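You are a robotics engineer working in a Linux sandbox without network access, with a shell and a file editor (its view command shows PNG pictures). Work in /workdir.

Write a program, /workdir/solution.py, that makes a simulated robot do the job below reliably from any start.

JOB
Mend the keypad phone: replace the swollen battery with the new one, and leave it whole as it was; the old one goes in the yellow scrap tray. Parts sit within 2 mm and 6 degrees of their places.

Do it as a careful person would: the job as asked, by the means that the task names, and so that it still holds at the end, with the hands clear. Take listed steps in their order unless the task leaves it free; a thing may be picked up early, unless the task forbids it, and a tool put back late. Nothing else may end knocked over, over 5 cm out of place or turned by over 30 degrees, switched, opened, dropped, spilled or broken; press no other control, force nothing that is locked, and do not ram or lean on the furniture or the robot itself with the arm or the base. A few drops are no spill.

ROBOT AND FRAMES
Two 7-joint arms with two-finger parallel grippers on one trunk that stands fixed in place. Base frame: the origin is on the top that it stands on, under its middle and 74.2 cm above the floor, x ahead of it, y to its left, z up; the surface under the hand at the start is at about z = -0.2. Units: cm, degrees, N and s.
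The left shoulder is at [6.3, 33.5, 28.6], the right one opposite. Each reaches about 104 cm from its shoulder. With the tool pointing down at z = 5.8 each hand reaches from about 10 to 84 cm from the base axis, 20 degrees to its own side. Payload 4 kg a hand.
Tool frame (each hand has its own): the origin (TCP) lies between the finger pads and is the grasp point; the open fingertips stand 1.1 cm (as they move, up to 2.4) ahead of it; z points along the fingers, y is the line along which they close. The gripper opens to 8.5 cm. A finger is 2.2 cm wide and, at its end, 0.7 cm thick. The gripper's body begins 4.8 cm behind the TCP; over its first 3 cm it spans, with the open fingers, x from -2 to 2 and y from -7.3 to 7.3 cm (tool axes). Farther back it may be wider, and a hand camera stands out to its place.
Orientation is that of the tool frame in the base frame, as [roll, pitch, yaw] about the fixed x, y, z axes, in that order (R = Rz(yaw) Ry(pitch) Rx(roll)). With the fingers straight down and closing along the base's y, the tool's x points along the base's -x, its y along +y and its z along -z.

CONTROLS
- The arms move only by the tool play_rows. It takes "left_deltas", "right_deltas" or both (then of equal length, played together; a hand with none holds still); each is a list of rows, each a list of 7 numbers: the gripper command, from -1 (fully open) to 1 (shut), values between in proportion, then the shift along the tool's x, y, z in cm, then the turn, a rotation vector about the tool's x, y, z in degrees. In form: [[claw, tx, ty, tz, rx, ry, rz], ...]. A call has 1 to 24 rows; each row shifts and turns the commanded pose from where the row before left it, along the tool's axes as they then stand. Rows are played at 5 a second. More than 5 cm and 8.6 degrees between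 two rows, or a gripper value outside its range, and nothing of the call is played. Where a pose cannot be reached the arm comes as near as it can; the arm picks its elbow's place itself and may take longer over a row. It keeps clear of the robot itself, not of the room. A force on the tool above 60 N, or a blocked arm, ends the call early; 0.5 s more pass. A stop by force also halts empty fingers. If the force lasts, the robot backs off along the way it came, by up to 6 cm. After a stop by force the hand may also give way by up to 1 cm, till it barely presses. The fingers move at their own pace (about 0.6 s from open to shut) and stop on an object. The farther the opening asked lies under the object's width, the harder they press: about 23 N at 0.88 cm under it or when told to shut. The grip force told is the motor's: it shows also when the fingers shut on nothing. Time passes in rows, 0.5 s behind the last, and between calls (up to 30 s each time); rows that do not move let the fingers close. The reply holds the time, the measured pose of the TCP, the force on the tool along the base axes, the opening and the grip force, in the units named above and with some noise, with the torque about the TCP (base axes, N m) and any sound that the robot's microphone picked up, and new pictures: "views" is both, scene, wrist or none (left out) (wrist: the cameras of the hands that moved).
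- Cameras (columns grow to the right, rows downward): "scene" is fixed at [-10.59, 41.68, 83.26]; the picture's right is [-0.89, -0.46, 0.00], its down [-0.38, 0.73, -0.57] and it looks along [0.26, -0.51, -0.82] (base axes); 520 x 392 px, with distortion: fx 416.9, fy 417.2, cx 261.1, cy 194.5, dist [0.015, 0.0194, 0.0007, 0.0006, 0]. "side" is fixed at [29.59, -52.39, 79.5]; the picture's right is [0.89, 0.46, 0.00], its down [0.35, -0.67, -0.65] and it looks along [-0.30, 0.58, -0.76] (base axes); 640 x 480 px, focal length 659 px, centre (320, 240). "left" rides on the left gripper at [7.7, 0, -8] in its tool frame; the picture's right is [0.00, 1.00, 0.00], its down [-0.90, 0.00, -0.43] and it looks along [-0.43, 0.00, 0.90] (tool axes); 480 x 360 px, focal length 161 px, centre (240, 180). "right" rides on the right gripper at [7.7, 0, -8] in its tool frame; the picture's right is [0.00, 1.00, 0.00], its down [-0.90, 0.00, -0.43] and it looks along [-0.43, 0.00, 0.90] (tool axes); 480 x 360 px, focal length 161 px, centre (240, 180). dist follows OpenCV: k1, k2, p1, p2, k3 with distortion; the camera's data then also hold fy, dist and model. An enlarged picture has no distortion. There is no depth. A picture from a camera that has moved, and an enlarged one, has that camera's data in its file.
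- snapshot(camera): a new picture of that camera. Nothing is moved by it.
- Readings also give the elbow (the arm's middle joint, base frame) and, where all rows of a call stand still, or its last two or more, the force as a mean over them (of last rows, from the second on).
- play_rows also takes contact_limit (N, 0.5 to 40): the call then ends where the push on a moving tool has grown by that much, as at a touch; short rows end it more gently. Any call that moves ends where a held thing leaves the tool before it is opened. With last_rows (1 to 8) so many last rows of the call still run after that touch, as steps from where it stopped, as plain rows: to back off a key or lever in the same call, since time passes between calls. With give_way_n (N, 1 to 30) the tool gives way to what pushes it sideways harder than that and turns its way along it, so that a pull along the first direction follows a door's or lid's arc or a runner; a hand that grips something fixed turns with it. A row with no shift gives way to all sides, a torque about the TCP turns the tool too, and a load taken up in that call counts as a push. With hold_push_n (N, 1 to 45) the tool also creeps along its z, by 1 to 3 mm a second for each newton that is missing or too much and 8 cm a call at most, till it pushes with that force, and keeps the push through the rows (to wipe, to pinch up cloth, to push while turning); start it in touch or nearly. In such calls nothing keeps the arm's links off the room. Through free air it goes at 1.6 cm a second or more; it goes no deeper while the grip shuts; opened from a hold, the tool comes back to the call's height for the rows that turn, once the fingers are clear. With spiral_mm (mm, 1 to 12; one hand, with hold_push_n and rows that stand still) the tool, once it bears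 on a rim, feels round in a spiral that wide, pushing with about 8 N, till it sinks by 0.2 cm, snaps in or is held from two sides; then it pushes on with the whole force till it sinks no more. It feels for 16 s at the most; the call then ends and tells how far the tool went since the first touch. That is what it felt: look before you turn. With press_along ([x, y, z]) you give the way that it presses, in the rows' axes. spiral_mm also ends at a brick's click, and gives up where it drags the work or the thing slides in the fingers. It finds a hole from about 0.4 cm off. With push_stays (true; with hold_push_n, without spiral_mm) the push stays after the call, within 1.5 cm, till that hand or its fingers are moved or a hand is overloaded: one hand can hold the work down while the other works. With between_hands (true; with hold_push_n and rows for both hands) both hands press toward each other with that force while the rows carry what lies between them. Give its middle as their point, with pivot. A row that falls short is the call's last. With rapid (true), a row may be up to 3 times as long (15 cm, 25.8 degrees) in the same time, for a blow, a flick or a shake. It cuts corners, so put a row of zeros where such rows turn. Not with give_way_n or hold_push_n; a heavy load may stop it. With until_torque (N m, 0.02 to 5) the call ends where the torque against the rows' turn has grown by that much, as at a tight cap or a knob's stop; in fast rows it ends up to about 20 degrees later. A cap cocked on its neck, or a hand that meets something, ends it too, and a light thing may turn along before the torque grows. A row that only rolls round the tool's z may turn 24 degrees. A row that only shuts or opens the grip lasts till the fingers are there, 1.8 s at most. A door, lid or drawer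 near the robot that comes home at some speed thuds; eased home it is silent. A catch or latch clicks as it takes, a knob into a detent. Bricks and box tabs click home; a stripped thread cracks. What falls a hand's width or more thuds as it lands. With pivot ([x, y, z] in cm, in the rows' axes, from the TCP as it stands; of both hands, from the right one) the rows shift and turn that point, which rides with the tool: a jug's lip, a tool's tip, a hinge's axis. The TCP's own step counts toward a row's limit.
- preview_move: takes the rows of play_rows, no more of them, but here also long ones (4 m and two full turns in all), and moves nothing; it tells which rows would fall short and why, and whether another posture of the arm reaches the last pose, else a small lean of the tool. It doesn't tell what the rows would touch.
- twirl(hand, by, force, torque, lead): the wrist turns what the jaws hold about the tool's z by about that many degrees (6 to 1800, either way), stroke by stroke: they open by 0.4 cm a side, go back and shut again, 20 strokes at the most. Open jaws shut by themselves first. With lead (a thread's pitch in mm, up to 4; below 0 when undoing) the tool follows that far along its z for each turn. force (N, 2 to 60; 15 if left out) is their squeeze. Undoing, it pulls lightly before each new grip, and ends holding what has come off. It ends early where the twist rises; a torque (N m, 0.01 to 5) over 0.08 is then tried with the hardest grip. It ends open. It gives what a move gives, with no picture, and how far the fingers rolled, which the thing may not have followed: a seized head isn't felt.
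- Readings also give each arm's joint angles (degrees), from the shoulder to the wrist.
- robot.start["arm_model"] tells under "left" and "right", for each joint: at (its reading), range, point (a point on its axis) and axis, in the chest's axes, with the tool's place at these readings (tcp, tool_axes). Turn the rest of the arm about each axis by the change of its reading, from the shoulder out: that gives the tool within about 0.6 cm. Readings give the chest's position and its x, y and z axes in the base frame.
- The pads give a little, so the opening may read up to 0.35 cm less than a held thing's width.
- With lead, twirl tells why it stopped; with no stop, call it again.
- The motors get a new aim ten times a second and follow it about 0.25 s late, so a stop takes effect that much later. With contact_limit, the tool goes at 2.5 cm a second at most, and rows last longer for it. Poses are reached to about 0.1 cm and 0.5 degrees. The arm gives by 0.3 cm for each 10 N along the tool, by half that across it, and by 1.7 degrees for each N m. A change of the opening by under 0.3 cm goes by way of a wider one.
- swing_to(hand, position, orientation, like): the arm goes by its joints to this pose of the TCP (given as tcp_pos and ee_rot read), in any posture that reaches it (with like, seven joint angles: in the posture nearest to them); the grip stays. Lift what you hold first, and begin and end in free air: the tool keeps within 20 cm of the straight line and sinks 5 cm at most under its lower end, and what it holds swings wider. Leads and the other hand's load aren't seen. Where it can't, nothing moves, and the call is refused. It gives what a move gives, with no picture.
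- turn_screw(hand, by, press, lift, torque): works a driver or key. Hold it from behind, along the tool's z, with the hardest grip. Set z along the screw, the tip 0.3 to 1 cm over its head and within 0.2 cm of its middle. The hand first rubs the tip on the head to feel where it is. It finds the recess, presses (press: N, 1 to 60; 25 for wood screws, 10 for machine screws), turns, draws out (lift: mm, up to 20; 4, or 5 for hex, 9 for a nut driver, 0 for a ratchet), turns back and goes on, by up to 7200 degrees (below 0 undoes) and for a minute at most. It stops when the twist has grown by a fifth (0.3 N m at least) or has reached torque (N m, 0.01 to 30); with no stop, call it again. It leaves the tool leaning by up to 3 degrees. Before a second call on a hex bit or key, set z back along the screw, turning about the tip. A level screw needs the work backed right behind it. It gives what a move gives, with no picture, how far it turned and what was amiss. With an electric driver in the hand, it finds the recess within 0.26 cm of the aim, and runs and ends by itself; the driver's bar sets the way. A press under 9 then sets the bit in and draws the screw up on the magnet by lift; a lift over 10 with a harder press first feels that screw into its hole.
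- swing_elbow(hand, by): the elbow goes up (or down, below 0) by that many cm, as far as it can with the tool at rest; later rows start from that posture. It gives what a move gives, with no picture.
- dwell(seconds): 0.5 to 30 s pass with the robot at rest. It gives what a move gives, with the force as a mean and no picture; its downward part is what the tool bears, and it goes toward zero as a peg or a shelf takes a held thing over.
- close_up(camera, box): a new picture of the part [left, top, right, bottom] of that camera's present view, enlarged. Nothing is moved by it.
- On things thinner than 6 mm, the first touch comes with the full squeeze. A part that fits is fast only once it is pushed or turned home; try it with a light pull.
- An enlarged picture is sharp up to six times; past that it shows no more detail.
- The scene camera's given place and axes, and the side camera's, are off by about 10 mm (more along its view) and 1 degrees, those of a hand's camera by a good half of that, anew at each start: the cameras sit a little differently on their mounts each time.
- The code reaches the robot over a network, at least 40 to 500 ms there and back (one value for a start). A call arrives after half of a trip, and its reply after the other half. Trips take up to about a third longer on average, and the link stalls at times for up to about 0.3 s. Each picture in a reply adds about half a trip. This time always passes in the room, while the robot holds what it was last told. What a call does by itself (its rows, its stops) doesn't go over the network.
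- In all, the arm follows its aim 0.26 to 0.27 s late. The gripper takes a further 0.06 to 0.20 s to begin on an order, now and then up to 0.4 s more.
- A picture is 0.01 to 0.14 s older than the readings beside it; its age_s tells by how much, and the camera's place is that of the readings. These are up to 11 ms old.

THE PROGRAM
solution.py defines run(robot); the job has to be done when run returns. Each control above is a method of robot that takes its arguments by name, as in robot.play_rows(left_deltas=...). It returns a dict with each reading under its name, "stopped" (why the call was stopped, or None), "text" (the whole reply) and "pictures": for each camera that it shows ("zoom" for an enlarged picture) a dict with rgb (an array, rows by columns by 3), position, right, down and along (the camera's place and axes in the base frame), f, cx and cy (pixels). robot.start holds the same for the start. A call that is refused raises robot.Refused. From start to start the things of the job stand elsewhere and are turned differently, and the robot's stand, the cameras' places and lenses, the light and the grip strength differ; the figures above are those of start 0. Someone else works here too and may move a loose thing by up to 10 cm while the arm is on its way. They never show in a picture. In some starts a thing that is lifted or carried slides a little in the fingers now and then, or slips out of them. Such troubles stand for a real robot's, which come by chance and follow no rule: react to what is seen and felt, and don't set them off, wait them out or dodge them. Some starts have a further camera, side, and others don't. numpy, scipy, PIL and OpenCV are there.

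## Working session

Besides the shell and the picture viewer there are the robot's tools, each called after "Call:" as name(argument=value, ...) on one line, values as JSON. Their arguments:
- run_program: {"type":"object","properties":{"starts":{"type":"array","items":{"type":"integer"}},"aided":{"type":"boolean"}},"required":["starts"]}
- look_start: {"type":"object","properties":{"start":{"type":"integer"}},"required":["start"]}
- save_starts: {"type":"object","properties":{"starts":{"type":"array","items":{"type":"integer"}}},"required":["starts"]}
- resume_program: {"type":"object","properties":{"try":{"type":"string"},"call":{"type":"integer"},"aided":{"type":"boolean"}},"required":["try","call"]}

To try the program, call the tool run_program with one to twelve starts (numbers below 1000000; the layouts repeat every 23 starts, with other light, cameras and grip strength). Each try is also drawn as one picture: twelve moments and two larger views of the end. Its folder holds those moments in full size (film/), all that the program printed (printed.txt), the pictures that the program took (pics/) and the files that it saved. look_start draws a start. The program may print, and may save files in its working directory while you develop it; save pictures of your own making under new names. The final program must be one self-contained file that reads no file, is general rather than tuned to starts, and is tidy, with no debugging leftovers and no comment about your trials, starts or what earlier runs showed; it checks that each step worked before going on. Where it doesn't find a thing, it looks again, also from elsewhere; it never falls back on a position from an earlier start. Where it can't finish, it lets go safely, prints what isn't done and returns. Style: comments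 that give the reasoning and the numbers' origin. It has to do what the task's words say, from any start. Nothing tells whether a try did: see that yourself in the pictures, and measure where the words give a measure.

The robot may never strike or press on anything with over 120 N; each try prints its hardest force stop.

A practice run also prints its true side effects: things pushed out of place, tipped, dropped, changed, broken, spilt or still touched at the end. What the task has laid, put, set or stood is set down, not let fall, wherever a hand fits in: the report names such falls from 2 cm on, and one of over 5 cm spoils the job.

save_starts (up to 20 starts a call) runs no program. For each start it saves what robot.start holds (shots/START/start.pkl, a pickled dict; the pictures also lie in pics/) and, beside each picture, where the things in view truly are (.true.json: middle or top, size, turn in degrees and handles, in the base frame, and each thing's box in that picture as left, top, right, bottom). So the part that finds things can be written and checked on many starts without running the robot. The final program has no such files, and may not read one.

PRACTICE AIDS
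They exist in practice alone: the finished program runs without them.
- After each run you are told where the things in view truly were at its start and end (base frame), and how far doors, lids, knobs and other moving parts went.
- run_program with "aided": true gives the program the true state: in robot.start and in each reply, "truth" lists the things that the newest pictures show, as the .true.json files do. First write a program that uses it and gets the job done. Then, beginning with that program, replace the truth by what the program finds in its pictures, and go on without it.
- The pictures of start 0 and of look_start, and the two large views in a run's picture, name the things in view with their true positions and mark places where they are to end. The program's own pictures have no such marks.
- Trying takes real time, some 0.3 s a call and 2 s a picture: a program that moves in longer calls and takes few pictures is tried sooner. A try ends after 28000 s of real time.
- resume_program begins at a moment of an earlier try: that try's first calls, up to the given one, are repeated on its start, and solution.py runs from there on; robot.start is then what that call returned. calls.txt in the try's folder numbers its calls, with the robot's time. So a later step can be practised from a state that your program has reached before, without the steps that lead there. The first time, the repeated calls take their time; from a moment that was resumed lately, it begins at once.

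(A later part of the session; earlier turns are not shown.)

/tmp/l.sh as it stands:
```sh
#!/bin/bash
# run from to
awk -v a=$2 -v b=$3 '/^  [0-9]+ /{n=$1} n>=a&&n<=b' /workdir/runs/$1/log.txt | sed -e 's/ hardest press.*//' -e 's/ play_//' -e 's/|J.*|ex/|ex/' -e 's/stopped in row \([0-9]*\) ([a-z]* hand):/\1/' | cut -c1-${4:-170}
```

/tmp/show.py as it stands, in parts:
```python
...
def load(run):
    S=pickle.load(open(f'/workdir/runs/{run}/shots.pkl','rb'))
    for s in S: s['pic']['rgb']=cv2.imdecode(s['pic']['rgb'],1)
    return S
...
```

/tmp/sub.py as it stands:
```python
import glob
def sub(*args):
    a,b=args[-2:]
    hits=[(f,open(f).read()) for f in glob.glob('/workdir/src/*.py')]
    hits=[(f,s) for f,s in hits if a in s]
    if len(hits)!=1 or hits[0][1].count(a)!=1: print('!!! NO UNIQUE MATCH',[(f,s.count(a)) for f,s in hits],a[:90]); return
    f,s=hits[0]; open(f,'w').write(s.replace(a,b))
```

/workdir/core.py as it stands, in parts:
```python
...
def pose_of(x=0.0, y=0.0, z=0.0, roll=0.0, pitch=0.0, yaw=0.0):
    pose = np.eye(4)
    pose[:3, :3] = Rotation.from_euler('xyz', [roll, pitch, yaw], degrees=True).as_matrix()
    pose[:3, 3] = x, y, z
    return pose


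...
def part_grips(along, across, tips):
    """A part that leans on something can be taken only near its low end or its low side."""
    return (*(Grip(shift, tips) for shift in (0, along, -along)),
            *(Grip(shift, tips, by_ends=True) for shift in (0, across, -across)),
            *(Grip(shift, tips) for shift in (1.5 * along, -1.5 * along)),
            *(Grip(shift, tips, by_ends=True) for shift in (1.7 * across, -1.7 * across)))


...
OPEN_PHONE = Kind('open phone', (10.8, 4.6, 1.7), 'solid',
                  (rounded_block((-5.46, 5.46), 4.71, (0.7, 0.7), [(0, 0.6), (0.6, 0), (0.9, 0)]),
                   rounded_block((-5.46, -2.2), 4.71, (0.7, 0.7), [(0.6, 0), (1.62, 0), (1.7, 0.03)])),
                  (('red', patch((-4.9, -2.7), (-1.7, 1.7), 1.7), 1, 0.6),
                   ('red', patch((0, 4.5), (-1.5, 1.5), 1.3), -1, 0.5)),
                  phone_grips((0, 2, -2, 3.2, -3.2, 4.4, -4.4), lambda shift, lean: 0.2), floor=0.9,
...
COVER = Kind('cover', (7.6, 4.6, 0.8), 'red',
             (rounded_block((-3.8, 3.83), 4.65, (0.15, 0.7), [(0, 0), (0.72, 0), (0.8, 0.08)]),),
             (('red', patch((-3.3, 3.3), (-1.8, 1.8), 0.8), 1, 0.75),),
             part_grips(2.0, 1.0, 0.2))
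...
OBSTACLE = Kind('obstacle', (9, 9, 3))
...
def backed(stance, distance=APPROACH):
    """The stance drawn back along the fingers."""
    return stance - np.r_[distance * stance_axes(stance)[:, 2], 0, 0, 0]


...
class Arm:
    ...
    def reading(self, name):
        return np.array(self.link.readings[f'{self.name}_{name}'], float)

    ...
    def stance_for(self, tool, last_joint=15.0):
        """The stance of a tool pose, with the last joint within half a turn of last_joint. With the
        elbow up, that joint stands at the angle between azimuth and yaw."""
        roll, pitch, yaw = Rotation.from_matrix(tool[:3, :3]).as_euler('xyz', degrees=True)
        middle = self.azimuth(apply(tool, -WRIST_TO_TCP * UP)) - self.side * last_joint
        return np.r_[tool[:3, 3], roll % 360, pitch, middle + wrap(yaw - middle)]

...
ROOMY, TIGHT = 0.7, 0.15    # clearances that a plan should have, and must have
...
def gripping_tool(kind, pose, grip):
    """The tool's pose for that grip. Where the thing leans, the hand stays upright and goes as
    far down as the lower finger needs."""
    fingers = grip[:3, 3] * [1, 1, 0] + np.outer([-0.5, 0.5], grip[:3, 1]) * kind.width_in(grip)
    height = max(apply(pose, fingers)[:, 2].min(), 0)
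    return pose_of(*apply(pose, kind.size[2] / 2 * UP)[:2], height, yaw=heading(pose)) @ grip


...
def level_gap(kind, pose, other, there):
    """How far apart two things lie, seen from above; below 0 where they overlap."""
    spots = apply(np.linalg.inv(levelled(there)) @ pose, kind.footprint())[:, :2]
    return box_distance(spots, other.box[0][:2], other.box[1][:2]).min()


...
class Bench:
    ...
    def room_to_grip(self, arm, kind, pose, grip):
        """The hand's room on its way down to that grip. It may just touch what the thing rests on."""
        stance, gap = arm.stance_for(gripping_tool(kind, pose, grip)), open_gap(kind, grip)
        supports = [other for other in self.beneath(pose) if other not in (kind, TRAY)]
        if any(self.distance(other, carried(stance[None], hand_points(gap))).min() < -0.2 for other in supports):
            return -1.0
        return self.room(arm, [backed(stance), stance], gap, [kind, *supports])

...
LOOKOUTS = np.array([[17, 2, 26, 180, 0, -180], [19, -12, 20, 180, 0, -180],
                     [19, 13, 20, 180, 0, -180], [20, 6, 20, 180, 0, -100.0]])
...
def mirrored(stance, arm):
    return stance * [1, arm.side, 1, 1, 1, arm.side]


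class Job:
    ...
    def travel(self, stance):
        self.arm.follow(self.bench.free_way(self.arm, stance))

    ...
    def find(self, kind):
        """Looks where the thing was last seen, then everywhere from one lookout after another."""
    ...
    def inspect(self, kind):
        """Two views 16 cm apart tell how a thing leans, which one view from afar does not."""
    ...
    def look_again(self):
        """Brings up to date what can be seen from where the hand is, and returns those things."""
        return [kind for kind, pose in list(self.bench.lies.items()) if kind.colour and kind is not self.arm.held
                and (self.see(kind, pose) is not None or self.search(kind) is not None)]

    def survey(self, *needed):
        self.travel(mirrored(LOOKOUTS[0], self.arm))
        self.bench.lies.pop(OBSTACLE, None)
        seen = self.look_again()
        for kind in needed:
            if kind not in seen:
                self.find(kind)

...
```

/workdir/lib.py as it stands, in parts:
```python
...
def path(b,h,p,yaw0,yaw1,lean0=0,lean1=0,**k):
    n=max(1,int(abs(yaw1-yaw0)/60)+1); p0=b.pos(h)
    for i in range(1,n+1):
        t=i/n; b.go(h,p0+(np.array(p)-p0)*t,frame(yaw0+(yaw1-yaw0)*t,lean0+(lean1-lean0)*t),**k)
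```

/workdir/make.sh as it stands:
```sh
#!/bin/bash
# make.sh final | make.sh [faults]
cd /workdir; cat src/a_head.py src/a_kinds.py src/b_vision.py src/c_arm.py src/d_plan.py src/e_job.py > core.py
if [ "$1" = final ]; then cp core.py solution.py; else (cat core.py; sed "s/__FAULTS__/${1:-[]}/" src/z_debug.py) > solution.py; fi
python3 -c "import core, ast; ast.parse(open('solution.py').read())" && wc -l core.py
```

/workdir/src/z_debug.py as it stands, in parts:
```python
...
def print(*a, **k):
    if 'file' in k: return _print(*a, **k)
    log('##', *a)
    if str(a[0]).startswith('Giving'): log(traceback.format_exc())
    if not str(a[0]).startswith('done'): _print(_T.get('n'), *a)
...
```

Call:
run_program(starts=[69,70,71,72,73,75], aided=true)

```text
start 69: the program ran to its end; ended at 524 s after 318 calls; force stops 0; side effects: none; picture: runs/037_start69/film.png
truly, at the start (base frame, cm): red keypad phone middle [12.1, -2.3, 0.9], turned -110.0 degrees; new battery middle [12.5, -17.0, 1.5], turned -90.0 degrees; battery cover middle [11.6, -3.8, 1.3], turned -110.0 degrees; scrap top [5.0, 14.7, 0.4], turned -126.0 degrees; leaflet middle [34.6, 0.4, 13.1], turned -92.0 degrees; enamel mug middle [37.0, -31.0, 3.8], turned -125.0 degrees; yellow scrap tray middle [5.0, 14.7, 1.5], turned -126.0 degrees; bench supply middle [12.9, -51.5, 6.6], turned -90.0 degrees
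truly, at the end (base frame, cm): red keypad phone middle [12.3, -2.5, 0.9], turned -107.0 degrees; new battery middle [11.8, -4.0, 1.2], turned -107.0 degrees; battery cover middle [11.8, -4.0, 1.3], turned -107.0 degrees; swollen battery middle [4.6, 15.0, 0.7], turned 162.0 degrees; scrap top [5.0, 14.7, 0.4], turned -126.0 degrees; enamel mug middle [37.0, -31.0, 3.8], turned -125.0 degrees; bench supply middle [12.9, -51.5, 6.6], turned -90.0 degrees; sticky notes middle [35.0, 48.0, 0.3], turned -73.0 degrees; leaflet middle [34.6, 0.4, 13.1], turned -92.0 degrees; yellow scrap tray middle [5.0, 14.7, 1.5], turned -126.0 degrees; back shell middle [4.2, 57.5, 1.4], turned -90.0 degrees; red plug middle [-5.5, -47.0, 0.3], turned 0.0 degrees
84 INJECT cover 1 0.22 (16.60 -3.16 2.17 | 0.3 -0.1 -114.6)
85 the cover slipped out of the fingers
119 the fingers closed to 3.71 cm, not on the cover
172 the swollen battery slipped out of the fingers
227 INJECT new battery 1 0.89 (14.35 -8.78 2.27 | 0.2 -0.1 -110.6)
228 the new battery slipped out of the fingers
cpu 94 looks 114 elbow 28

start 70: the program ran to its end; ended at 540 s after 312 calls; force stops 0; side effects: none; picture: runs/037_start70/film.png
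truly, at the start (base frame, cm): red keypad phone middle [13.4, 0.2, 0.9], turned -90.0 degrees; new battery middle [12.5, -17.0, 1.5], turned -90.0 degrees; battery cover middle [13.4, -1.4, 1.3], turned -90.0 degrees; scrap top [10.1, 16.2, 0.4], turned -61.0 degrees; leaflet middle [33.8, 3.9, 13.1], turned -90.0 degrees; enamel mug middle [37.0, -31.0, 3.8], turned -125.0 degrees; yellow scrap tray middle [10.1, 16.2, 1.5], turned -61.0 degrees
truly, at the end (base frame, cm): red keypad phone middle [13.4, 0.2, 0.9], turned -90.0 degrees; new battery middle [13.4, -1.3, 1.2], turned -90.0 degrees; battery cover middle [13.4, -1.4, 1.3], turned -90.0 degrees; swollen battery middle [11.0, 14.8, 0.7], turned -143.0 degrees; scrap top [10.1, 16.2, 0.4], turned -61.0 degrees; enamel mug middle [37.0, -31.0, 3.8], turned -125.0 degrees; bench supply middle [12.9, -51.5, 6.6], turned -90.0 degrees; sticky notes middle [35.0, 48.0, 0.3], turned -73.0 degrees; leaflet middle [33.8, 3.9, 13.1], turned -90.0 degrees; yellow scrap tray middle [10.1, 16.2, 1.5], turned -61.0 degrees; back shell middle [4.2, 57.5, 1.4], turned -90.0 degrees; red plug middle [-5.5, -47.0, 0.3], turned 0.0 degrees
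38 the phone slipped out of the fingers
99 INJECT cover 1 0.34 (17.04 -1.61 2.21 | 0.0 0.0 -115.4)
100 the cover slipped out of the fingers
107 no hand has room to move the cover
112 no hand has room to move the cover
163 INJECT swollen battery 1 0.92 (10.90 14.81 3.55 | 0.0 -0.2 -143.5)
164 the swollen battery slipped out of the fingers
196 INJECT new battery 1 0.82 (14.26 -10.02 2.34 | -0.1 0.0 -110.7)
197 the new battery slipped out of the fingers
213 the new battery did not lie flat
cpu 81 looks 112 elbow 28

start 71: the program ran to its end; ended at 564 s after 312 calls; force stops 0; side effects: none; picture: runs/037_start71/film.png
truly, at the start (base frame, cm): red keypad phone middle [17.2, -2.8, 0.9], turned -110.0 degrees; new battery middle [12.5, -17.0, 1.5], turned -90.0 degrees; battery cover middle [16.7, -4.3, 1.3], turned -110.0 degrees; scrap top [13.3, 14.0, 0.4], turned -120.0 degrees; leaflet middle [34.1, 0.0, 13.1], turned -90.0 degrees; enamel mug middle [37.0, -31.0, 3.8], turned -125.0 degrees; yellow scrap tray middle [13.3, 14.0, 1.5], turned -120.0 degrees; bench supply middle [12.9, -51.5, 6.6], turned -90.0 degrees
truly, at the end (base frame, cm): red keypad phone middle [17.3, -2.9, 0.9], turned -110.0 degrees; new battery middle [16.8, -4.3, 1.2], turned -110.0 degrees; battery cover middle [16.8, -4.4, 1.3], turned -110.0 degrees; swollen battery middle [13.7, 12.3, 0.7], turned -144.0 degrees; scrap top [13.3, 14.0, 0.4], turned -120.0 degrees; enamel mug middle [37.0, -31.0, 3.8], turned -125.0 degrees; bench supply middle [12.9, -51.5, 6.6], turned -90.0 degrees; sticky notes middle [35.0, 48.0, 0.3], turned -73.0 degrees; yellow scrap tray middle [13.3, 14.0, 1.5], turned -120.0 degrees; leaflet middle [34.1, 0.0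, 13.1], turned -90.0 degrees; back shell middle [4.2, 57.5, 1.4], turned -90.0 degrees; red plug middle [-5.5, -47.0, 0.3], turned 0.0 degrees
90 INJECT cover 1 0.15 (16.91 -0.79 2.37 | -0.0 -0.1 -115.3)
91 the cover slipped out of the fingers
146 INJECT swollen battery 1 0.91 (13.88 12.14 3.46 | -0.1 0.1 -142.2)
147 the swollen battery slipped out of the fingers
180 INJECT new battery 1 0.79 (14.64 -10.45 2.27 | -0.1 0.1 -109.3)
181 the new battery slipped out of the fingers
198 the new battery did not lie flat
cpu 83 looks 108 elbow 28

start 72: the program ran to its end; ended at 870 s after 383 calls; force stops 0; side effects: none; picture: runs/037_start72/film.png
truly, at the start (base frame, cm): red keypad phone middle [17.3, 2.4, 0.9], turned -125.0 degrees; new battery middle [12.5, -17.0, 1.5], turned -90.0 degrees; battery cover middle [16.4, 1.1, 1.3], turned -125.0 degrees; scrap top [9.6, 18.7, 0.4], turned -116.0 degrees; leaflet middle [34.1, 0.0, 13.1], turned -90.0 degrees; enamel mug middle [37.0, -31.0, 3.8], turned -125.0 degrees; yellow scrap tray middle [9.6, 18.7, 1.5], turned -116.0 degrees; sticky notes middle [35.0, 48.0, 0.3], turned -73.0 degrees
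truly, at the end (base frame, cm): red keypad phone middle [16.7, -5.0, 0.9], turned -114.0 degrees; new battery middle [12.5, -17.0, 1.5], turned -90.0 degrees; battery cover middle [17.0, 5.2, 0.4], turned -148.0 degrees; swollen battery middle [16.1, 6.2, 1.1], turned -130.0 degrees; scrap top [9.6, 18.7, 0.4], turned -116.0 degrees; enamel mug middle [37.0, -31.0, 3.8], turned -125.0 degrees; bench supply middle [12.9, -51.5, 6.6], turned -90.0 degrees; sticky notes middle [35.0, 48.0, 0.3], turned -73.0 degrees; yellow scrap tray middle [9.6, 18.7, 1.5], turned -116.0 degrees; leaflet middle [34.1, 0.0, 13.1], turned -90.0 degrees; back shell middle [4.2, 57.5, 1.4], turned -90.0 degrees; red plug middle [-5.5, -47.0, 0.3], turned 0.0 degrees
87 INJECT cover 1 0.61 (17.60 1.94 2.33 | 0.0 0.0 -114.3)
88 the cover slipped out of the fingers
139 INJECT swollen battery 1 0.21 (15.88 -2.51 2.26 | -0.0 0.1 -132.0)
140 the swollen battery slipped out of the fingers
162 the swollen battery slipped out of the fingers
201 the cover is not to be seen
237 the cover is not to be seen
273 the cover is not to be seen
309 the cover is not to be seen
345 the cover is not to be seen
381 the cover is not to be seen
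381 Giving up (GiveUp('8 attempts failed')). Not done: put the swollen battery in the tray; put the new battery in; put the cover on; put the phone back; clear the hands away
cpu 532 looks 246 elbow 27

start 73: the program ran to its end; ended at 970 s after 396 calls; force stops 0; side effects: none; picture: runs/037_start73/film.png
truly, at the start (base frame, cm): red keypad phone middle [16.2, 1.6, 0.9], turned -69.0 degrees; new battery middle [12.5, -17.0, 1.5], turned -90.0 degrees; battery cover middle [16.8, 0.1, 1.3], turned -69.0 degrees; scrap top [4.8, 13.8, 0.4], turned -93.0 degrees; leaflet middle [34.6, 7.4, 13.1], turned -89.0 degrees; enamel mug middle [37.0, -31.0, 3.8], turned -125.0 degrees
truly, at the end (base frame, cm): red keypad phone middle [16.6, -4.3, 0.9], turned -115.0 degrees; new battery middle [12.5, -17.0, 1.5], turned -90.0 degrees; battery cover middle [17.1, 7.4, 0.4], turned -114.0 degrees; swollen battery middle [15.4, 6.8, 1.1], turned -133.0 degrees; scrap top [4.8, 13.8, 0.4], turned -93.0 degrees; enamel mug middle [37.0, -31.0, 3.8], turned -125.0 degrees; bench supply middle [12.9, -51.5, 6.6], turned -90.0 degrees; sticky notes middle [35.0, 48.0, 0.3], turned -73.0 degrees; leaflet middle [34.6, 7.4, 13.1], turned -89.0 degrees; yellow scrap tray middle [4.8, 13.8, 1.5], turned -93.0 degrees; back shell middle [4.2, 57.5, 1.4], turned -90.0 degrees; red plug middle [-5.5, -47.0, 0.3], turned 0.0 degrees
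87 INJECT cover 1 0.34 (17.02 -1.72 2.23 | 0.1 -0.1 -114.9)
88 the cover slipped out of the fingers
139 INJECT swollen battery 1 0.56 (15.11 6.66 1.77 | -0.3 0.1 -133.9)
140 the swollen battery slipped out of the fingers
178 the cover is not to be seen
214 the cover is not to be seen
250 the cover is not to be seen
286 the cover is not to be seen
322 the cover is not to be seen
358 the cover is not to be seen
394 the cover is not to be seen
394 Giving up (GiveUp('8 attempts failed')). Not done: put the swollen battery in the tray; put the new battery in; put the cover on; put the phone back; clear the hands away
cpu 668 looks 267 elbow 28

start 75: the program ran to its end; ended at 680 s after 325 calls; force stops 0; side effects: none; picture: runs/037_start75/film.png
truly, at the start (base frame, cm): red keypad phone middle [14.0, 6.6, 0.9], turned -105.0 degrees; new battery middle [12.5, -17.0, 1.5], turned -90.0 degrees; battery cover middle [13.6, 5.1, 1.3], turned -105.0 degrees; scrap top [3.5, 15.5, 0.4], turned -91.0 degrees; leaflet middle [32.6, 1.3, 13.1], turned -90.0 degrees; enamel mug middle [37.0, -31.0, 3.8], turned -125.0 degrees; sticky notes middle [35.0, 48.0, 0.3], turned -73.0 degrees
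truly, at the end (base frame, cm): red keypad phone middle [13.9, 6.6, 0.9], turned -105.0 degrees; new battery middle [13.6, 5.2, 1.2], turned -105.0 degrees; battery cover middle [13.5, 5.1, 1.3], turned -105.0 degrees; swollen battery middle [3.4, 15.7, 0.7], turned -142.0 degrees; scrap top [3.5, 15.5, 0.4], turned -91.0 degrees; enamel mug middle [37.0, -31.0, 3.8], turned -125.0 degrees; bench supply middle [12.9, -51.5, 6.6], turned -90.0 degrees; sticky notes middle [35.0, 48.0, 0.3], turned -73.0 degrees; leaflet middle [32.6, 1.3, 13.1], turned -90.0 degrees; yellow scrap tray middle [3.5, 15.5, 1.5], turned -91.0 degrees; back shell middle [4.2, 57.5, 1.4], turned -90.0 degrees; red plug middle [-5.5, -47.0, 0.3], turned 0.0 degrees
87 INJECT cover 1 0.21 (16.78 -3.46 2.40 | 0.0 0.0 -115.0)
88 the cover slipped out of the fingers
110 the fingers closed to 3.64 cm, not on the cover
169 INJECT swollen battery 1 0.15 (16.26 -2.05 2.42 | 0.3 -0.0 -120.4)
170 the swollen battery slipped out of the fingers
228 INJECT new battery 1 0.06 (12.53 -16.15 1.73 | 0.4 -0.2 -92.3)
229 the new battery slipped out of the fingers
cpu 79 looks 111 elbow 28
```

```bash
cd /workdir; /tmp/l.sh 037_start69 85 135 150 | grep -v "LOOK\|tray\|new battery"; echo; /tmp/l.sh 037_start70 100 128 150 | grep -v "LOOK\|tray\|new battery"
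```

```text
  85 153s r 15.96 -4.52 4.46 | -179.7 0.0 -114.4 |F -0.5 |g 5.51 0.0 |ex 16 
## the cover slipped out of the fingers
  86 154s r 15.96 -4.52 4.45 | -179.7 0.0 -114.4 |F -0.4 |g 7.4 0.1 |ex 16 
  87 156s r 15.87 -4.54 10.64 | -179.7 0.1 -114.4 |F -0.5 |g 7.4 0.0 |ex 15 
  88 159s r 17.12 -1.89 26.0 | -180.0 -0.1 179.7 |F 0.2 |g 7.4 0.2 |ex 9 
    SEE open phone None TRUE (16.7 -4.5 0.0 | tilt 0 yaw -115.0) 
    SEE open phone None TRUE (16.7 -4.5 0.0 | tilt 0 yaw -115.0) 
    SEE open phone None TRUE (16.7 -4.5 0.0 | tilt 0 yaw -115.0) 
    SEE open phone None TRUE (16.7 -4.5 0.0 | tilt 0 yaw -115.0) 
    SEE open phone None TRUE (16.7 -4.5 0.0 | tilt 0 yaw -115.0) 
    SEE cover (16.23 -2.84 2.00 | -0.0 0.0 -113.1) TRUE (16.5 -2.9 0.8 | tilt 12 yaw -114.0) match 0.80 signs [1.]
  98 174s r 19.88 5.19 13.66 | -179.9 0.1 -179.7 |F -0.3 |g 7.4 0.1 |ex 15 
  100 176s r 20.13 -10.89 14.09 | 179.6 0.1 179.8 |F -0.4 |g 7.4 0.1 |ex 11 
    FIT cover (16.39 -2.99 1.66 | 10.6 -3.1 -113.5) from (16.23 -2.84 2.00 | -0.0 0.0 -113.1) TRUE (16.5 -2.9 0.8 | tilt 12 yaw -114.0) match 0.77 sho
    PLAN ('right', '(0.00 0.00 2.37 | 180.0 0.0 0.0)', '(16.39 -2.99 1.66 | 0.0 0.0 -113.5)') 0.1s
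  102 177s r 20.13 -10.89 14.07 | 179.8 0.1 179.9 |F -0.5 |g 5.74 0.1 |ex 11 
  103 180s r 16.28 -3.09 9.74 | -179.9 -0.2 -113.4 |F -0.3 |g 5.74 0.0 |ex 16 
    SEE cover (16.42 -2.98 1.51 | 12.5 -3.0 -113.5) TRUE (16.5 -2.9 0.8 | tilt 12 yaw -114.0) match 0.84 signs [1.]
  105 184s r 20.14 5.17 14.08 | -180.0 -0.1 -180.0 |F 0.9 |g 5.74 0.1 |ex 14 
  107 186s r 19.84 -11.11 14.23 | 179.8 0.0 -179.9 |F 0.3 |g 5.74 0.0 |ex 11 
    FIT cover (16.37 -2.97 1.64 | 11.1 -3.0 -113.3) from (16.42 -2.98 1.51 | 12.5 -3.0 -113.5) TRUE (16.5 -2.9 0.8 | tilt 12 yaw -114.0) match 0.75 sh
    PLAN ('right', '(0.00 0.00 2.37 | 180.0 0.0 0.0)', '(16.37 -2.97 1.64 | 0.0 0.0 -113.3)') 0.1s
  109 189s r 16.38 -3.07 9.4 | -179.8 -0.3 -113.2 |F -0.2 |g 5.74 0.0 |ex 16 
    SEE cover (16.44 -2.94 1.54 | 12.6 -2.9 -113.6) TRUE (16.5 -2.9 0.8 | tilt 12 yaw -114.0) match 0.84 signs [1.]
  111 193s r 20.08 5.3 13.9 | 179.8 -0.2 179.9 |F 0.2 |g 5.74 0.1 |ex 13 
  113 195s r 20.0 -10.87 13.81 | 179.6 0.3 180.0 |F -0.4 |g 5.74 0.2 |ex 10 
    FIT cover (16.39 -3.00 1.62 | 11.0 -2.9 -113.3) from (16.44 -2.94 1.54 | 12.6 -2.9 -113.6) TRUE (16.5 -2.9 0.8 | tilt 12 yaw -114.0) match 0.77 sh
    PLAN ('right', '(0.00 0.00 2.37 | 180.0 0.0 0.0)', '(16.39 -3.00 1.62 | 0.0 0.0 -113.3)') 0.1s
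  115 198s r 16.23 -3.04 9.67 | -179.8 -0.3 -113.1 |F 1.0 |g 5.74 0.2 |ex 15 
    SEE cover (16.42 -2.87 1.58 | 9.3 -2.7 -113.1) TRUE (16.5 -2.9 0.8 | tilt 12 yaw -114.0) match 0.85 signs [1.]
  117 203s r 16.31 -2.9 4.96 | 179.7 -0.3 -113.2 |F -0.1 |g 5.74 0.0 |ex 17 
  118 205s r 16.45 -2.88 3.59 | 179.8 0.3 -113.2 |F 1.1 |g 5.74 0.2 |ex 17 
  119 206s r 16.4 -2.92 3.9 | -179.5 0.5 -113.3 |F 10.1 |g 3.71 2.0 |ex 17 
## the fingers closed to 3.71 cm, not on the cover
  120 208s r 16.37 -2.96 3.95 | -179.5 0.5 -113.3 |F 0.0 |g 5.66 0.0 |ex 17 
  121 210s r 16.28 -2.81 9.51 | -180.0 0.2 -113.2 |F -0.3 |g 5.66 0.1 |ex 16 
  122 213s r 16.99 -2.17 26.02 | 179.7 0.2 -179.9 |F 0.1 |g 5.66 0.1 |ex 9 
    SEE open phone (16.23 -4.35 0.09 | 0.0 -0.0 -112.5) TRUE (16.4 -4.4 0.0 | tilt 0 yaw -113.0) match 0.80 signs [0.96 0.34]
    FIT open phone (16.25 -4.36 0.00 | 0.0 -0.0 -112.6) from (16.23 -4.35 0.00 | 0.0 0.0 -112.5) TRUE (16.4 -4.4 0.0 | tilt 0 yaw -113.0) match 0.80 s
    SEE cover (13.98 -1.92 0.68 | 0.0 0.0 -120.0) TRUE (14.1 -2.0 0.0 | tilt 22 yaw -120.0) match 0.81 signs [1.]
  127 218s r 20.2 6.05 13.91 | -179.6 -0.2 179.6 |F 0.2 |g 5.66 0.1 |ex 15 
  129 220s r 20.24 -9.81 14.13 | 179.7 0.2 -179.8 |F 0.6 |g 5.66 0.1 |ex 11 
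    FIT cover (14.14 -2.07 1.00 | 22.1 0.1 -119.9) from (13.98 -1.92 0.68 | 0.0 0.0 -120.0) TRUE (14.1 -2.0 0.0 | tilt 22 yaw -120.0) match 0.85 shows
    PLAN ('right', '(-0.00 -1.70 1.60 | 180.0 0.0 90.0)', '(14.14 -2.07 1.00 | 0.0 0.0 -119.9)') 0.6s
  131 222s r 20.23 -9.79 14.1 | 179.9 0.1 -179.8 |F -0.3 |g 8.52 0.0 |ex 12 
  132 228s r 13.09 -2.19 8.6 | 179.8 0.0 -6.7 |F -0.2 |g 8.52 0.1 |ex 3 
  133 229s r 12.25 -1.16 7.99 | 179.9 0.0 -29.8 |F 0.2 |g 8.52 0.1 |ex 1 
    SEE cover (14.19 -1.99 1.05 | 23.5 -0.8 -119.6) TRUE (14.1 -2.0 0.0 | tilt 22 yaw -120.0) match 0.83 signs [1.]
  135 233s r 12.63 -1.12 3.28 | 179.9 0.0 -29.7 |F -0.7 |g 8.52 0.1 |ex 4 

  100 187s r 16.43 -2.87 4.61 | -179.9 -0.1 -115.6 |F 0.4 |g 5.51 0.1 |ex 17 
## the cover slipped out of the fingers
  101 188s r 16.43 -2.87 4.61 | -179.9 -0.1 -115.6 |F -0.5 |g 7.39 0.1 |ex 17 
  102 190s r 16.42 -2.74 10.66 | -179.9 0.0 -115.6 |F 0.4 |g 7.39 0.1 |ex 16 
  103 192s r 17.09 -1.97 26.0 | -179.8 -0.1 179.9 |F 0.7 |g 7.39 0.0 |ex 9 
    SEE open phone (16.51 -4.68 0.03 | 0.0 -0.0 -115.7) TRUE (16.6 -4.7 0.0 | tilt 0 yaw -116.0) match 0.80 signs [0.96 0.31]
    FIT open phone (16.52 -4.69 0.00 | 0.0 -0.0 -115.7) from (16.51 -4.68 0.00 | 0.0 0.0 -115.7) TRUE (16.6 -4.7 0.0 | tilt 0 yaw -116.0) match 0.80 s
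    SEE cover (15.13 -0.56 0.63 | 0.0 0.0 -121.9) TRUE (15.1 -0.6 0.0 | tilt 22 yaw -122.0) match 0.75 signs [1.]
    FIT cover (15.18 -0.57 0.00 | -0.0 0.0 -121.9) from (15.13 -0.56 0.00 | 0.0 0.0 -121.9) TRUE (15.1 -0.6 0.0 | tilt 22 yaw -122.0) match 0.70 shows
    PLAN None 0.8s
    PLAN_DRAG None 2.8s
## no hand has room to move the cover
  108 201s r 17.02 -2.1 25.93 | 179.8 0.1 -179.9 |F 0.8 |g 7.39 0.0 |ex 8 
    SEE open phone (16.52 -4.67 0.03 | 0.0 -0.0 -115.7) TRUE (16.6 -4.7 0.0 | tilt 0 yaw -116.0) match 0.80 signs [0.96 0.3 ]
    FIT open phone (16.53 -4.68 0.00 | 0.0 -0.0 -115.7) from (16.52 -4.67 0.00 | 0.0 0.0 -115.7) TRUE (16.6 -4.7 0.0 | tilt 0 yaw -116.0) match 0.80 s
    SEE cover (15.13 -0.55 0.67 | 0.0 0.0 -122.0) TRUE (15.1 -0.6 0.0 | tilt 22 yaw -122.0) match 0.74 signs [1.]
    FIT cover (15.19 -0.55 0.00 | -0.0 0.0 -121.8) from (15.13 -0.55 0.00 | 0.0 0.0 -122.0) TRUE (15.1 -0.6 0.0 | tilt 22 yaw -122.0) match 0.70 shows
    PLAN None 0.7s
    PLAN_DRAG None 1.9s
## no hand has room to move the cover
  113 208s r 16.98 -1.92 26.04 | -179.7 -0.1 -179.9 |F -0.3 |g 7.39 0.0 |ex 9 
    SEE open phone (16.51 -4.68 0.05 | 0.0 -0.0 -115.7) TRUE (16.6 -4.7 0.0 | tilt 0 yaw -116.0) match 0.80 signs [0.96 0.3 ]
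    FIT open phone (16.52 -4.69 0.00 | 0.0 -0.0 -115.7) from (16.51 -4.68 0.00 | 0.0 0.0 -115.7) TRUE (16.6 -4.7 0.0 | tilt 0 yaw -116.0) match 0.80 s
    SEE cover (15.18 -0.61 1.09 | 27.6 1.9 -121.7) TRUE (15.1 -0.6 0.0 | tilt 22 yaw -122.0) match 0.84 signs [1.]
  118 214s r 20.0 7.37 14.0 | -180.0 0.0 179.9 |F 0.6 |g 7.39 0.0 |ex 16 
  120 216s r 19.97 -8.51 13.99 | 179.8 0.0 179.9 |F 0.0 |g 7.39 0.0 |ex 12 
    FIT cover (15.25 -0.60 0.94 | 22.4 -0.3 -122.0) from (15.18 -0.61 1.09 | 27.6 1.9 -121.7) TRUE (15.1 -0.6 0.0 | tilt 22 yaw -122.0) match 0.85 sho
    PLAN ('right', '(0.00 0.00 1.60 | 180.0 0.0 90.0)', '(15.25 -0.60 0.94 | 0.0 0.0 -122.0)') 0.5s
  122 218s r 19.96 -8.46 13.96 | 180.0 0.0 179.9 |F 0.1 |g 8.53 0.0 |ex 12 
  123 224s r 15.68 -1.5 9.2 | 180.0 0.0 -8.7 |F -0.5 |g 8.53 0.1 |ex 4 
  124 225s r 15.13 -0.65 8.54 | -179.9 0.0 -32.1 |F -0.3 |g 8.53 0.1 |ex 3 
    SEE cover (15.24 -0.58 0.90 | 22.6 -0.3 -121.7) TRUE (15.1 -0.6 0.0 | tilt 22 yaw -122.0) match 0.85 signs [1.]
  126 230s r 15.1 -0.47 3.92 | -179.9 0.0 -31.6 |F 0.5 |g 8.53 0.0 |ex 4 
  127 232s r 15.07 -0.54 2.5 | -179.9 0.0 -31.6 |F -0.3 |g 8.53 0.1 |ex 5 
  128 234s r 15.07 -0.54 2.53 | -179.9 0.0 -31.6 |F -0.1 |g 7.59 29.6 |ex 5 
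    SPARE_PLACE (18.00 7.00 0.00 | 0.0 0.0 -121.7) 0.4s
```

```bash
cd /workdir; cat > /tmp/e4.py <<'EOF'
import sys; sys.path.insert(0,'/tmp')
from sub import sub
sub('''        A grip that has failed twice is passed over."""
        pose = self.lies[kind]
        for wanted, choice, arm, turn in itertools.product((ROOMY, TIGHT), grips, arms, (0, 180)):
''','''        Grips that close along a slope of over 7 degrees come last, as they tend to squeeze a part
        out, and one that has failed twice is passed over."""
        pose = self.lies[kind]
        options = sorted(itertools.product((ROOMY, TIGHT), grips, arms, (0, 180)),
                         key=lambda option: abs(pose[2, 0 if option[1].by_ends else 1]) > np.sin(np.radians(7)))
        for wanted, choice, arm, turn in options:
''')
sub('''        if (shift > 0.6 or turn > 4 or abs(arm.stance - backed(stance))[:3].max() > 1
                or self.bench.room_to_grip(arm, kind, pose, grip) < -0.1):
            return False
        stance = arm.stance_for(gripping_tool(kind, pose, grip), arm.reading('joint angles')[6])
        self.bench.tried.append(pose_of(*stance))
''','''        if shift > 0.6 or turn > 4 or abs(arm.stance - backed(stance))[:3].max() > 1:
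            return False
        stance = arm.stance_for(gripping_tool(kind, pose, grip), arm.reading('joint angles')[6])
        self.bench.tried.append(pose_of(*stance))
        if self.bench.room_to_grip(arm, kind, pose, grip) < -0.1:
            return False
''')
sub('''        if self.bench.lies[kind][2, 3] > 0.2:
            self.inspect(kind)''','''        if kind.is_part:
            self.inspect(kind)''')
sub('''        self.survey(COVER)
        for _ in range(4):
''','''        seen = self.survey()
        # A battery that has fallen onto the cover hides it; it is taken off in its own step.
        if COVER not in seen and all(level_gap(kind, lies[kind], COVER, lies[COVER]) > 0 for kind in seen if kind.is_part):
            self.find(COVER)
        for _ in range(6):
''')
sub('''            if kind not in seen:
                self.find(kind)
''','''            if kind not in seen:
                self.find(kind)
        return seen
''')
sub("             part_grips(2.0, 1.0, 0.2))","             part_grips(2.0, 1.0, 0.2), floor=0.8)")
EOF
python3 /tmp/e4.py; grep -n "lies\[COVER\]\|pop(COVER" src/*.py; python3 /tmp/show.py 037_start72 $(python3 - <<'EOF'
import sys; sys.path.insert(0,'/tmp')
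from show import *
S=load('037_start72'); print(*[n for n,s in enumerate(S) if s['kind']=='swollen battery' and s['call']>162][:2])
EOF
); /tmp/l.sh 037_start72 162 175 150 | grep "SEE\|FIT"
```

```text
src/e_job.py:137:        self.bench.lies.pop(COVER, None)
src/e_job.py:401:        if COVER not in seen and all(level_gap(kind, lies[kind], COVER, lies[COVER]) > 0 for kind in seen if kind.is_part):
src/e_job.py:404:            if level_gap(COVER, lies[COVER], OPEN_PHONE, lies[OPEN_PHONE]) > 1 and lies[COVER][2, 3] < 0.7:
    SEE scrap tray (9.58 18.74 0.09 | 1.0 1.0 64.6) TRUE (9.6 18.7 0.0 | tilt 0 yaw -116.0) match 0.86 signs [0.99]
    SEE new battery (12.55 -17.03 1.05 | 0.0 0.0 -90.0) TRUE (12.5 -17.0 1.2 | tilt 0 yaw -90.0) match 1.00 signs [0.94 0.86 0.   0.  ]
    FIT new battery (12.53 -16.96 1.20 | 0.0 0.0 -89.9) from (12.55 -17.03 1.20 | 0.0 0.0 -90.0) TRUE (12.5 -17.0 1.2 | tilt 0 yaw -90.0) match 1.00 s
    SEE open phone (16.78 -4.90 0.03 | 0.0 -0.0 -114.4) TRUE (16.7 -5.0 0.0 | tilt 0 yaw -114.0) match 1.00 signs [0.96 0.28]
    FIT open phone (16.78 -4.90 0.00 | 0.0 -0.0 -114.4) from (16.78 -4.90 0.00 | 0.0 0.0 -114.4) TRUE (16.7 -5.0 0.0 | tilt 0 yaw -114.0) match 1.00 s
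    SEE cover None TRUE (17.0 5.2 0.0 | tilt 0 yaw -148.0) 
    SEE cover None TRUE (17.0 5.2 0.0 | tilt 0 yaw -148.0) 
    SEE cover None TRUE (17.0 5.2 0.0 | tilt 0 yaw -148.0) 
    SEE cover None TRUE (17.0 5.2 0.0 | tilt 0 yaw -148.0) 
    SEE cover None TRUE (17.0 5.2 0.0 | tilt 0 yaw -148.0) 
```

View /tmp/m.png

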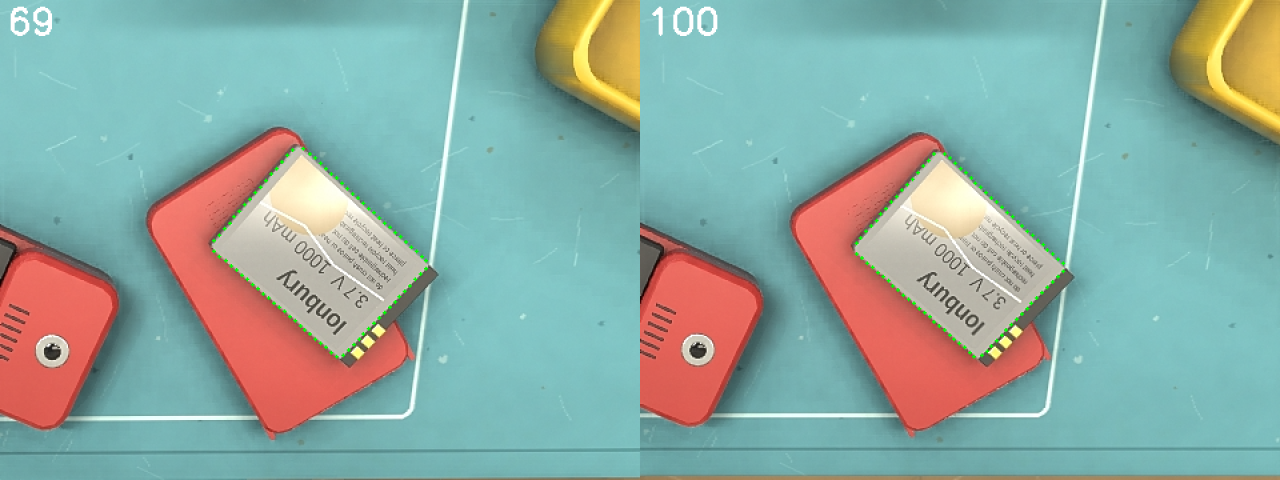

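```bash
cd /workdir; cat > /tmp/e5.py <<'EOF'
import sys; sys.path.insert(0,'/tmp')
from sub import sub
sub('''        seen = self.survey()
        # A battery that has fallen onto the cover hides it; it is taken off in its own step.
        if COVER not in seen and all(level_gap(kind, lies[kind], COVER, lies[COVER]) > 0 for kind in seen if kind.is_part):
            self.find(COVER)
''','''        self.survey(COVER, OPEN_PHONE)
''')
sub("                return self.find(OPEN_PHONE)\n","                return lies[OPEN_PHONE]\n")
sub('''        self.travel(mirrored(LOOKOUTS[0], self.arm))
        self.bench.lies.pop(OBSTACLE, None)
        seen = self.look_again()
        for kind in needed:
            if kind not in seen:
                self.find(kind)
        return seen
''','''        """Looks at everything from above. A needed thing that is not seen is searched for, unless
        a part has come to lie on it, which has to be taken off first anyway."""
        self.travel(mirrored(LOOKOUTS[0], self.arm))
        self.bench.lies.pop(OBSTACLE, None)
        seen = self.look_again()
        for kind in needed:
            if kind not in seen and not any(self.bench.lies_on(part, kind) for part in seen):
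                self.find(kind)
''')
sub('''    def distance(self, kind, points, level=False):''','''    def lies_on(self, part, kind):
        return part.is_part and kind in self.lies and level_gap(part, self.lies[part], kind, self.lies[kind]) < 0

    def distance(self, kind, points, level=False):''')
sub('''            return
        self.survey(kind)
''','''            return
        self.survey(kind, self.phone)
''')
EOF
python3 /tmp/e5.py; ./make.sh "[[('cover',1,0.05,0.7),('cover',2,0.3,1.0),('cover',3,0.0,1.0)],[('swollen battery',1,0.1,0.8)],[('new battery',1,0.0,1.0),('new battery',2,0.0,1.0)]]"
```

```text
1501 core.py
```

Call:
run_program(starts=[72,73,76,77,78,79], aided=true)

```text
start 72: the program ran to its end; ended at 596 s after 334 calls; force stops 0; side effects: none; picture: runs/038_start72/film.png
truly, at the start (base frame, cm): red keypad phone middle [17.3, 2.4, 0.9], turned -125.0 degrees; new battery middle [12.5, -17.0, 1.5], turned -90.0 degrees; battery cover middle [16.4, 1.1, 1.3], turned -125.0 degrees; scrap top [9.6, 18.7, 0.4], turned -116.0 degrees; leaflet middle [34.1, 0.0, 13.1], turned -90.0 degrees; enamel mug middle [37.0, -31.0, 3.8], turned -125.0 degrees; yellow scrap tray middle [9.6, 18.7, 1.5], turned -116.0 degrees; sticky notes middle [35.0, 48.0, 0.3], turned -73.0 degrees
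truly, at the end (base frame, cm): red keypad phone middle [17.2, 2.4, 0.9], turned -125.0 degrees; new battery middle [16.3, 1.2, 1.2], turned -125.0 degrees; battery cover middle [16.3, 1.1, 1.3], turned -125.0 degrees; swollen battery middle [9.4, 18.7, 0.7], turned -114.0 degrees; scrap top [9.6, 18.7, 0.4], turned -116.0 degrees; enamel mug middle [37.0, -31.0, 3.8], turned -125.0 degrees; bench supply middle [12.9, -51.5, 6.6], turned -90.0 degrees; sticky notes middle [35.0, 48.0, 0.3], turned -73.0 degrees; yellow scrap tray middle [9.6, 18.7, 1.5], turned -116.0 degrees; leaflet middle [34.1, 0.0, 13.1], turned -90.0 degrees; back shell middle [4.2, 57.5, 1.4], turned -90.0 degrees; red plug middle [-5.5, -47.0, 0.3], turned 0.0 degrees
115 INJECT swollen battery 1 0.30 (16.53 1.49 2.21 | 0.1 -0.1 -124.1)
116 the swollen battery slipped out of the fingers
170 INJECT new battery 2 0.22 (15.12 -7.55 2.30 | -0.1 -0.7 -115.4)
171 the new battery slipped out of the fingers
183 no hand has room to move the new battery
193 no hand has room to move the new battery
246 INJECT cover 3 0.16 (15.11 -9.15 2.93 | -0.3 0.4 -114.5)
247 the cover slipped out of the fingers
cpu 94 looks 113 elbow 28

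start 73: the program ran to its end; ended at 496 s after 293 calls; force stops 0; side effects: none; picture: runs/038_start73/film.png
truly, at the start (base frame, cm): red keypad phone middle [16.2, 1.6, 0.9], turned -69.0 degrees; new battery middle [12.5, -17.0, 1.5], turned -90.0 degrees; battery cover middle [16.8, 0.1, 1.3], turned -69.0 degrees; scrap top [4.8, 13.8, 0.4], turned -93.0 degrees; leaflet middle [34.6, 7.4, 13.1], turned -89.0 degrees; enamel mug middle [37.0, -31.0, 3.8], turned -125.0 degrees
truly, at the end (base frame, cm): red keypad phone middle [16.4, 1.6, 0.9], turned -69.0 degrees; new battery middle [17.0, 0.2, 1.2], turned -69.0 degrees; battery cover middle [16.9, 0.1, 1.3], turned -70.0 degrees; swollen battery middle [4.8, 13.8, 0.7], turned -161.0 degrees; scrap top [4.8, 13.8, 0.4], turned -93.0 degrees; enamel mug middle [37.0, -31.0, 3.8], turned -125.0 degrees; bench supply middle [12.9, -51.5, 6.6], turned -90.0 degrees; sticky notes middle [35.0, 48.0, 0.3], turned -73.0 degrees; leaflet middle [34.6, 7.4, 13.1], turned -89.0 degrees; yellow scrap tray middle [4.8, 13.8, 1.5], turned -93.0 degrees; back shell middle [4.2, 57.5, 1.4], turned -90.0 degrees; red plug middle [-5.5, -47.0, 0.3], turned 0.0 degrees
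38 the phone slipped out of the fingers
99 INJECT cover 1 0.69 (17.92 2.73 2.37 | 0.2 0.3 -115.1)
100 the cover slipped out of the fingers
151 INJECT swollen battery 1 0.66 (16.15 13.82 1.63 | 0.2 0.3 -131.7)
152 the swollen battery slipped out of the fingers
203 INJECT new battery 1 0.00 (12.53 -17.14 1.82 | 0.0 0.0 -90.2)
204 the new battery slipped out of the fingers
cpu 63 looks 92 elbow 28

start 76: the program ran to its end; ended at 1328 s after 657 calls; force stops 0; side effects: none; picture: runs/038_start76/film.png
truly, at the start (base frame, cm): red keypad phone middle [10.9, -0.5, 0.9], turned -81.0 degrees; new battery middle [12.5, -17.0, 1.5], turned -90.0 degrees; battery cover middle [11.1, -2.1, 1.3], turned -81.0 degrees; scrap top [2.7, 14.1, 0.4], turned -81.0 degrees; leaflet middle [33.8, 2.7, 13.1], turned -93.0 degrees; enamel mug middle [37.0, -31.0, 3.8], turned -125.0 degrees
truly, at the end (base frame, cm): red keypad phone middle [17.0, -4.7, 0.9], turned -113.0 degrees; new battery middle [16.4, -6.0, 1.2], turned -113.0 degrees; battery cover middle [15.7, -3.8, 1.7], turned -115.0 degrees; swollen battery middle [2.7, 14.1, 0.7], turned -144.0 degrees; scrap top [2.7, 14.1, 0.4], turned -81.0 degrees; enamel mug middle [37.0, -31.0, 3.8], turned -125.0 degrees; bench supply middle [12.9, -51.5, 6.6], turned -90.0 degrees; sticky notes middle [35.0, 48.0, 0.3], turned -73.0 degrees; leaflet middle [33.8, 2.7, 13.1], turned -93.0 degrees; back shell middle [4.2, 57.5, 1.4], turned -90.0 degrees; yellow scrap tray middle [2.7, 14.1, 1.5], turned -81.0 degrees; red plug middle [-5.5, -47.0, 0.3], turned 0.0 degrees
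118 the swollen battery slipped out of the fingers
170 INJECT new battery 1 0.66 (14.49 -11.01 2.32 | 0.2 -0.3 -106.1)
171 the new battery slipped out of the fingers
185 the new battery did not lie flat
253 INJECT cover 2 0.73 (16.34 -4.21 2.22 | -0.0 0.0 -113.4)
254 the cover slipped out of the fingers
313 the cover still lies on the phone
370 the cover still lies on the phone
427 the cover still lies on the phone
484 the cover still lies on the phone
541 the cover still lies on the phone
598 the cover still lies on the phone
655 the cover still lies on the phone
655 Giving up (GiveUp('8 attempts failed')). Not done: put the cover on; put the phone back; clear the hands away
cpu 290 looks 275 elbow 35

start 77: the program ran to its end; ended at 643 s after 355 calls; force stops 0; side effects: none; picture: runs/038_start77/film.png
truly, at the start (base frame, cm): red keypad phone middle [11.8, -4.9, 0.9], turned -97.0 degrees; new battery middle [12.5, -17.0, 1.5], turned -90.0 degrees; battery cover middle [11.6, -6.5, 1.3], turned -97.0 degrees; scrap top [9.2, 18.5, 0.4], turned -116.0 degrees; leaflet middle [33.2, 3.6, 13.1], turned -89.0 degrees; enamel mug middle [37.0, -31.0, 3.8], turned -125.0 degrees; bench supply middle [12.9, -51.5, 6.6], turned -90.0 degrees
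truly, at the end (base frame, cm): red keypad phone middle [11.8, -4.9, 0.9], turned -97.0 degrees; new battery middle [11.7, -6.4, 1.2], turned -97.0 degrees; battery cover middle [11.6, -6.5, 1.3], turned -97.0 degrees; swollen battery middle [9.0, 18.5, 0.7], turned -149.0 degrees; scrap top [9.2, 18.5, 0.4], turned -116.0 degrees; enamel mug middle [37.0, -31.0, 3.8], turned -125.0 degrees; bench supply middle [12.9, -51.5, 6.6], turned -90.0 degrees; sticky notes middle [35.0, 48.0, 0.3], turned -73.0 degrees; yellow scrap tray middle [9.2, 18.5, 1.5], turned -116.0 degrees; leaflet middle [33.2, 3.6, 13.1], turned -89.0 degrees; back shell middle [4.2, 57.5, 1.4], turned -90.0 degrees; red plug middle [-5.5, -47.0, 0.3], turned 0.0 degrees
85 the cover slipped out of the fingers
141 INJECT swollen battery 1 0.23 (15.79 -2.28 2.26 | 0.1 0.1 -131.9)
142 the swollen battery slipped out of the fingers
167 the swollen battery slipped out of the fingers
201 INJECT new battery 2 0.52 (16.11 -6.76 2.25 | -0.1 -0.3 -114.5)
202 the new battery slipped out of the fingers
218 the new battery slipped out of the fingers
266 INJECT cover 3 0.62 (16.61 -2.51 2.38 | -0.1 0.3 -112.7)
267 the cover slipped out of the fingers
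cpu 87 looks 116 elbow 28

start 78: the program ran to its end; ended at 480 s after 252 calls; force stops 0; side effects: none; picture: runs/038_start78/film.png
truly, at the start (base frame, cm): red keypad phone middle [13.0, -3.4, 0.9], turned -127.0 degrees; new battery middle [12.5, -17.0, 1.5], turned -90.0 degrees; battery cover middle [12.0, -4.7, 1.3], turned -127.0 degrees; scrap top [8.6, 13.8, 0.4], turned -86.0 degrees; leaflet middle [32.7, -0.2, 13.1], turned -91.0 degrees; enamel mug middle [37.0, -31.0, 3.8], turned -125.0 degrees; bench supply middle [12.9, -51.5, 6.6], turned -90.0 degrees
truly, at the end (base frame, cm): red keypad phone middle [16.8, -5.1, 0.9], turned -114.0 degrees; new battery middle [15.5, -8.0, 1.5], turned -114.0 degrees; battery cover middle [18.3, 23.6, 0.4], turned -144.0 degrees; swollen battery middle [8.6, 13.9, 0.7], turned -120.0 degrees; scrap top [8.6, 13.8, 0.4], turned -86.0 degrees; enamel mug middle [37.0, -31.0, 3.8], turned -125.0 degrees; bench supply middle [12.9, -51.5, 6.6], turned -90.0 degrees; sticky notes middle [35.0, 48.0, 0.3], turned -73.0 degrees; yellow scrap tray middle [8.6, 13.8, 1.5], turned -86.0 degrees; leaflet middle [32.9, -0.2, 13.1], turned -91.0 degrees; back shell middle [4.2, 57.5, 1.4], turned -90.0 degrees; red plug middle [-5.5, -47.0, 0.3], turned 0.0 degrees
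121 INJECT swollen battery 1 0.36 (16.90 1.96 2.22 | -0.0 -0.2 -125.5)
122 the swollen battery slipped out of the fingers
177 INJECT new battery 2 0.42 (15.55 -7.81 2.36 | 0.1 0.1 -113.8)
178 the new battery slipped out of the fingers
190 no hand has room to move the new battery
200 no hand has room to move the new battery
210 no hand has room to move the new battery
220 no hand has room to move the new battery
230 no hand has room to move the new battery
240 no hand has room to move the new battery
250 no hand has room to move the new battery
250 Giving up (GiveUp('8 attempts failed')). Not done: put the new battery in; put the cover on; put the phone back; clear the hands away
cpu 115 looks 109 elbow 28

start 79: the program ran to its end; ended at 628 s after 333 calls; force stops 0; side effects: none; picture: runs/038_start79/film.png
truly, at the start (base frame, cm): red keypad phone middle [11.7, -2.5, 0.9], turned -61.0 degrees; new battery middle [12.5, -17.0, 1.5], turned -90.0 degrees; battery cover middle [12.4, -3.9, 1.3], turned -61.0 degrees; scrap top [10.5, 16.1, 0.4], turned -101.0 degrees; leaflet middle [33.2, 1.0, 13.1], turned -92.0 degrees; enamel mug middle [37.0, -31.0, 3.8], turned -125.0 degrees; yellow scrap tray middle [10.5, 16.1, 1.5], turned -101.0 degrees; bench supply middle [12.9, -51.5, 6.6], turned -90.0 degrees
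truly, at the end (base frame, cm): red keypad phone middle [11.7, -2.6, 0.9], turned -61.0 degrees; new battery middle [12.4, -3.9, 1.2], turned -61.0 degrees; battery cover middle [12.4, -4.0, 1.3], turned -61.0 degrees; swollen battery middle [10.6, 16.3, 0.7], turned -159.0 degrees; scrap top [10.5, 16.1, 0.4], turned -101.0 degrees; enamel mug middle [37.0, -31.0, 3.8], turned -125.0 degrees; bench supply middle [12.9, -51.5, 6.6], turned -90.0 degrees; sticky notes middle [35.0, 48.0, 0.3], turned -73.0 degrees; yellow scrap tray middle [10.5, 16.1, 1.5], turned -101.0 degrees; leaflet middle [33.2, 1.0, 13.1], turned -92.0 degrees; back shell middle [4.2, 57.5, 1.4], turned -90.0 degrees; red plug middle [-5.5, -47.0, 0.3], turned 0.0 degrees
87 INJECT cover 1 0.10 (16.17 -5.44 2.25 | 0.0 0.0 -114.4)
88 the cover slipped out of the fingers
144 INJECT swollen battery 1 0.47 (16.92 5.08 2.30 | 0.1 0.1 -130.2)
145 the swollen battery slipped out of the fingers
202 INJECT new battery 1 0.67 (14.13 -10.73 2.14 | -0.0 0.0 -108.1)
203 the new battery slipped out of the fingers
219 the new battery did not lie flat
cpu 121 looks 117 elbow 27
```

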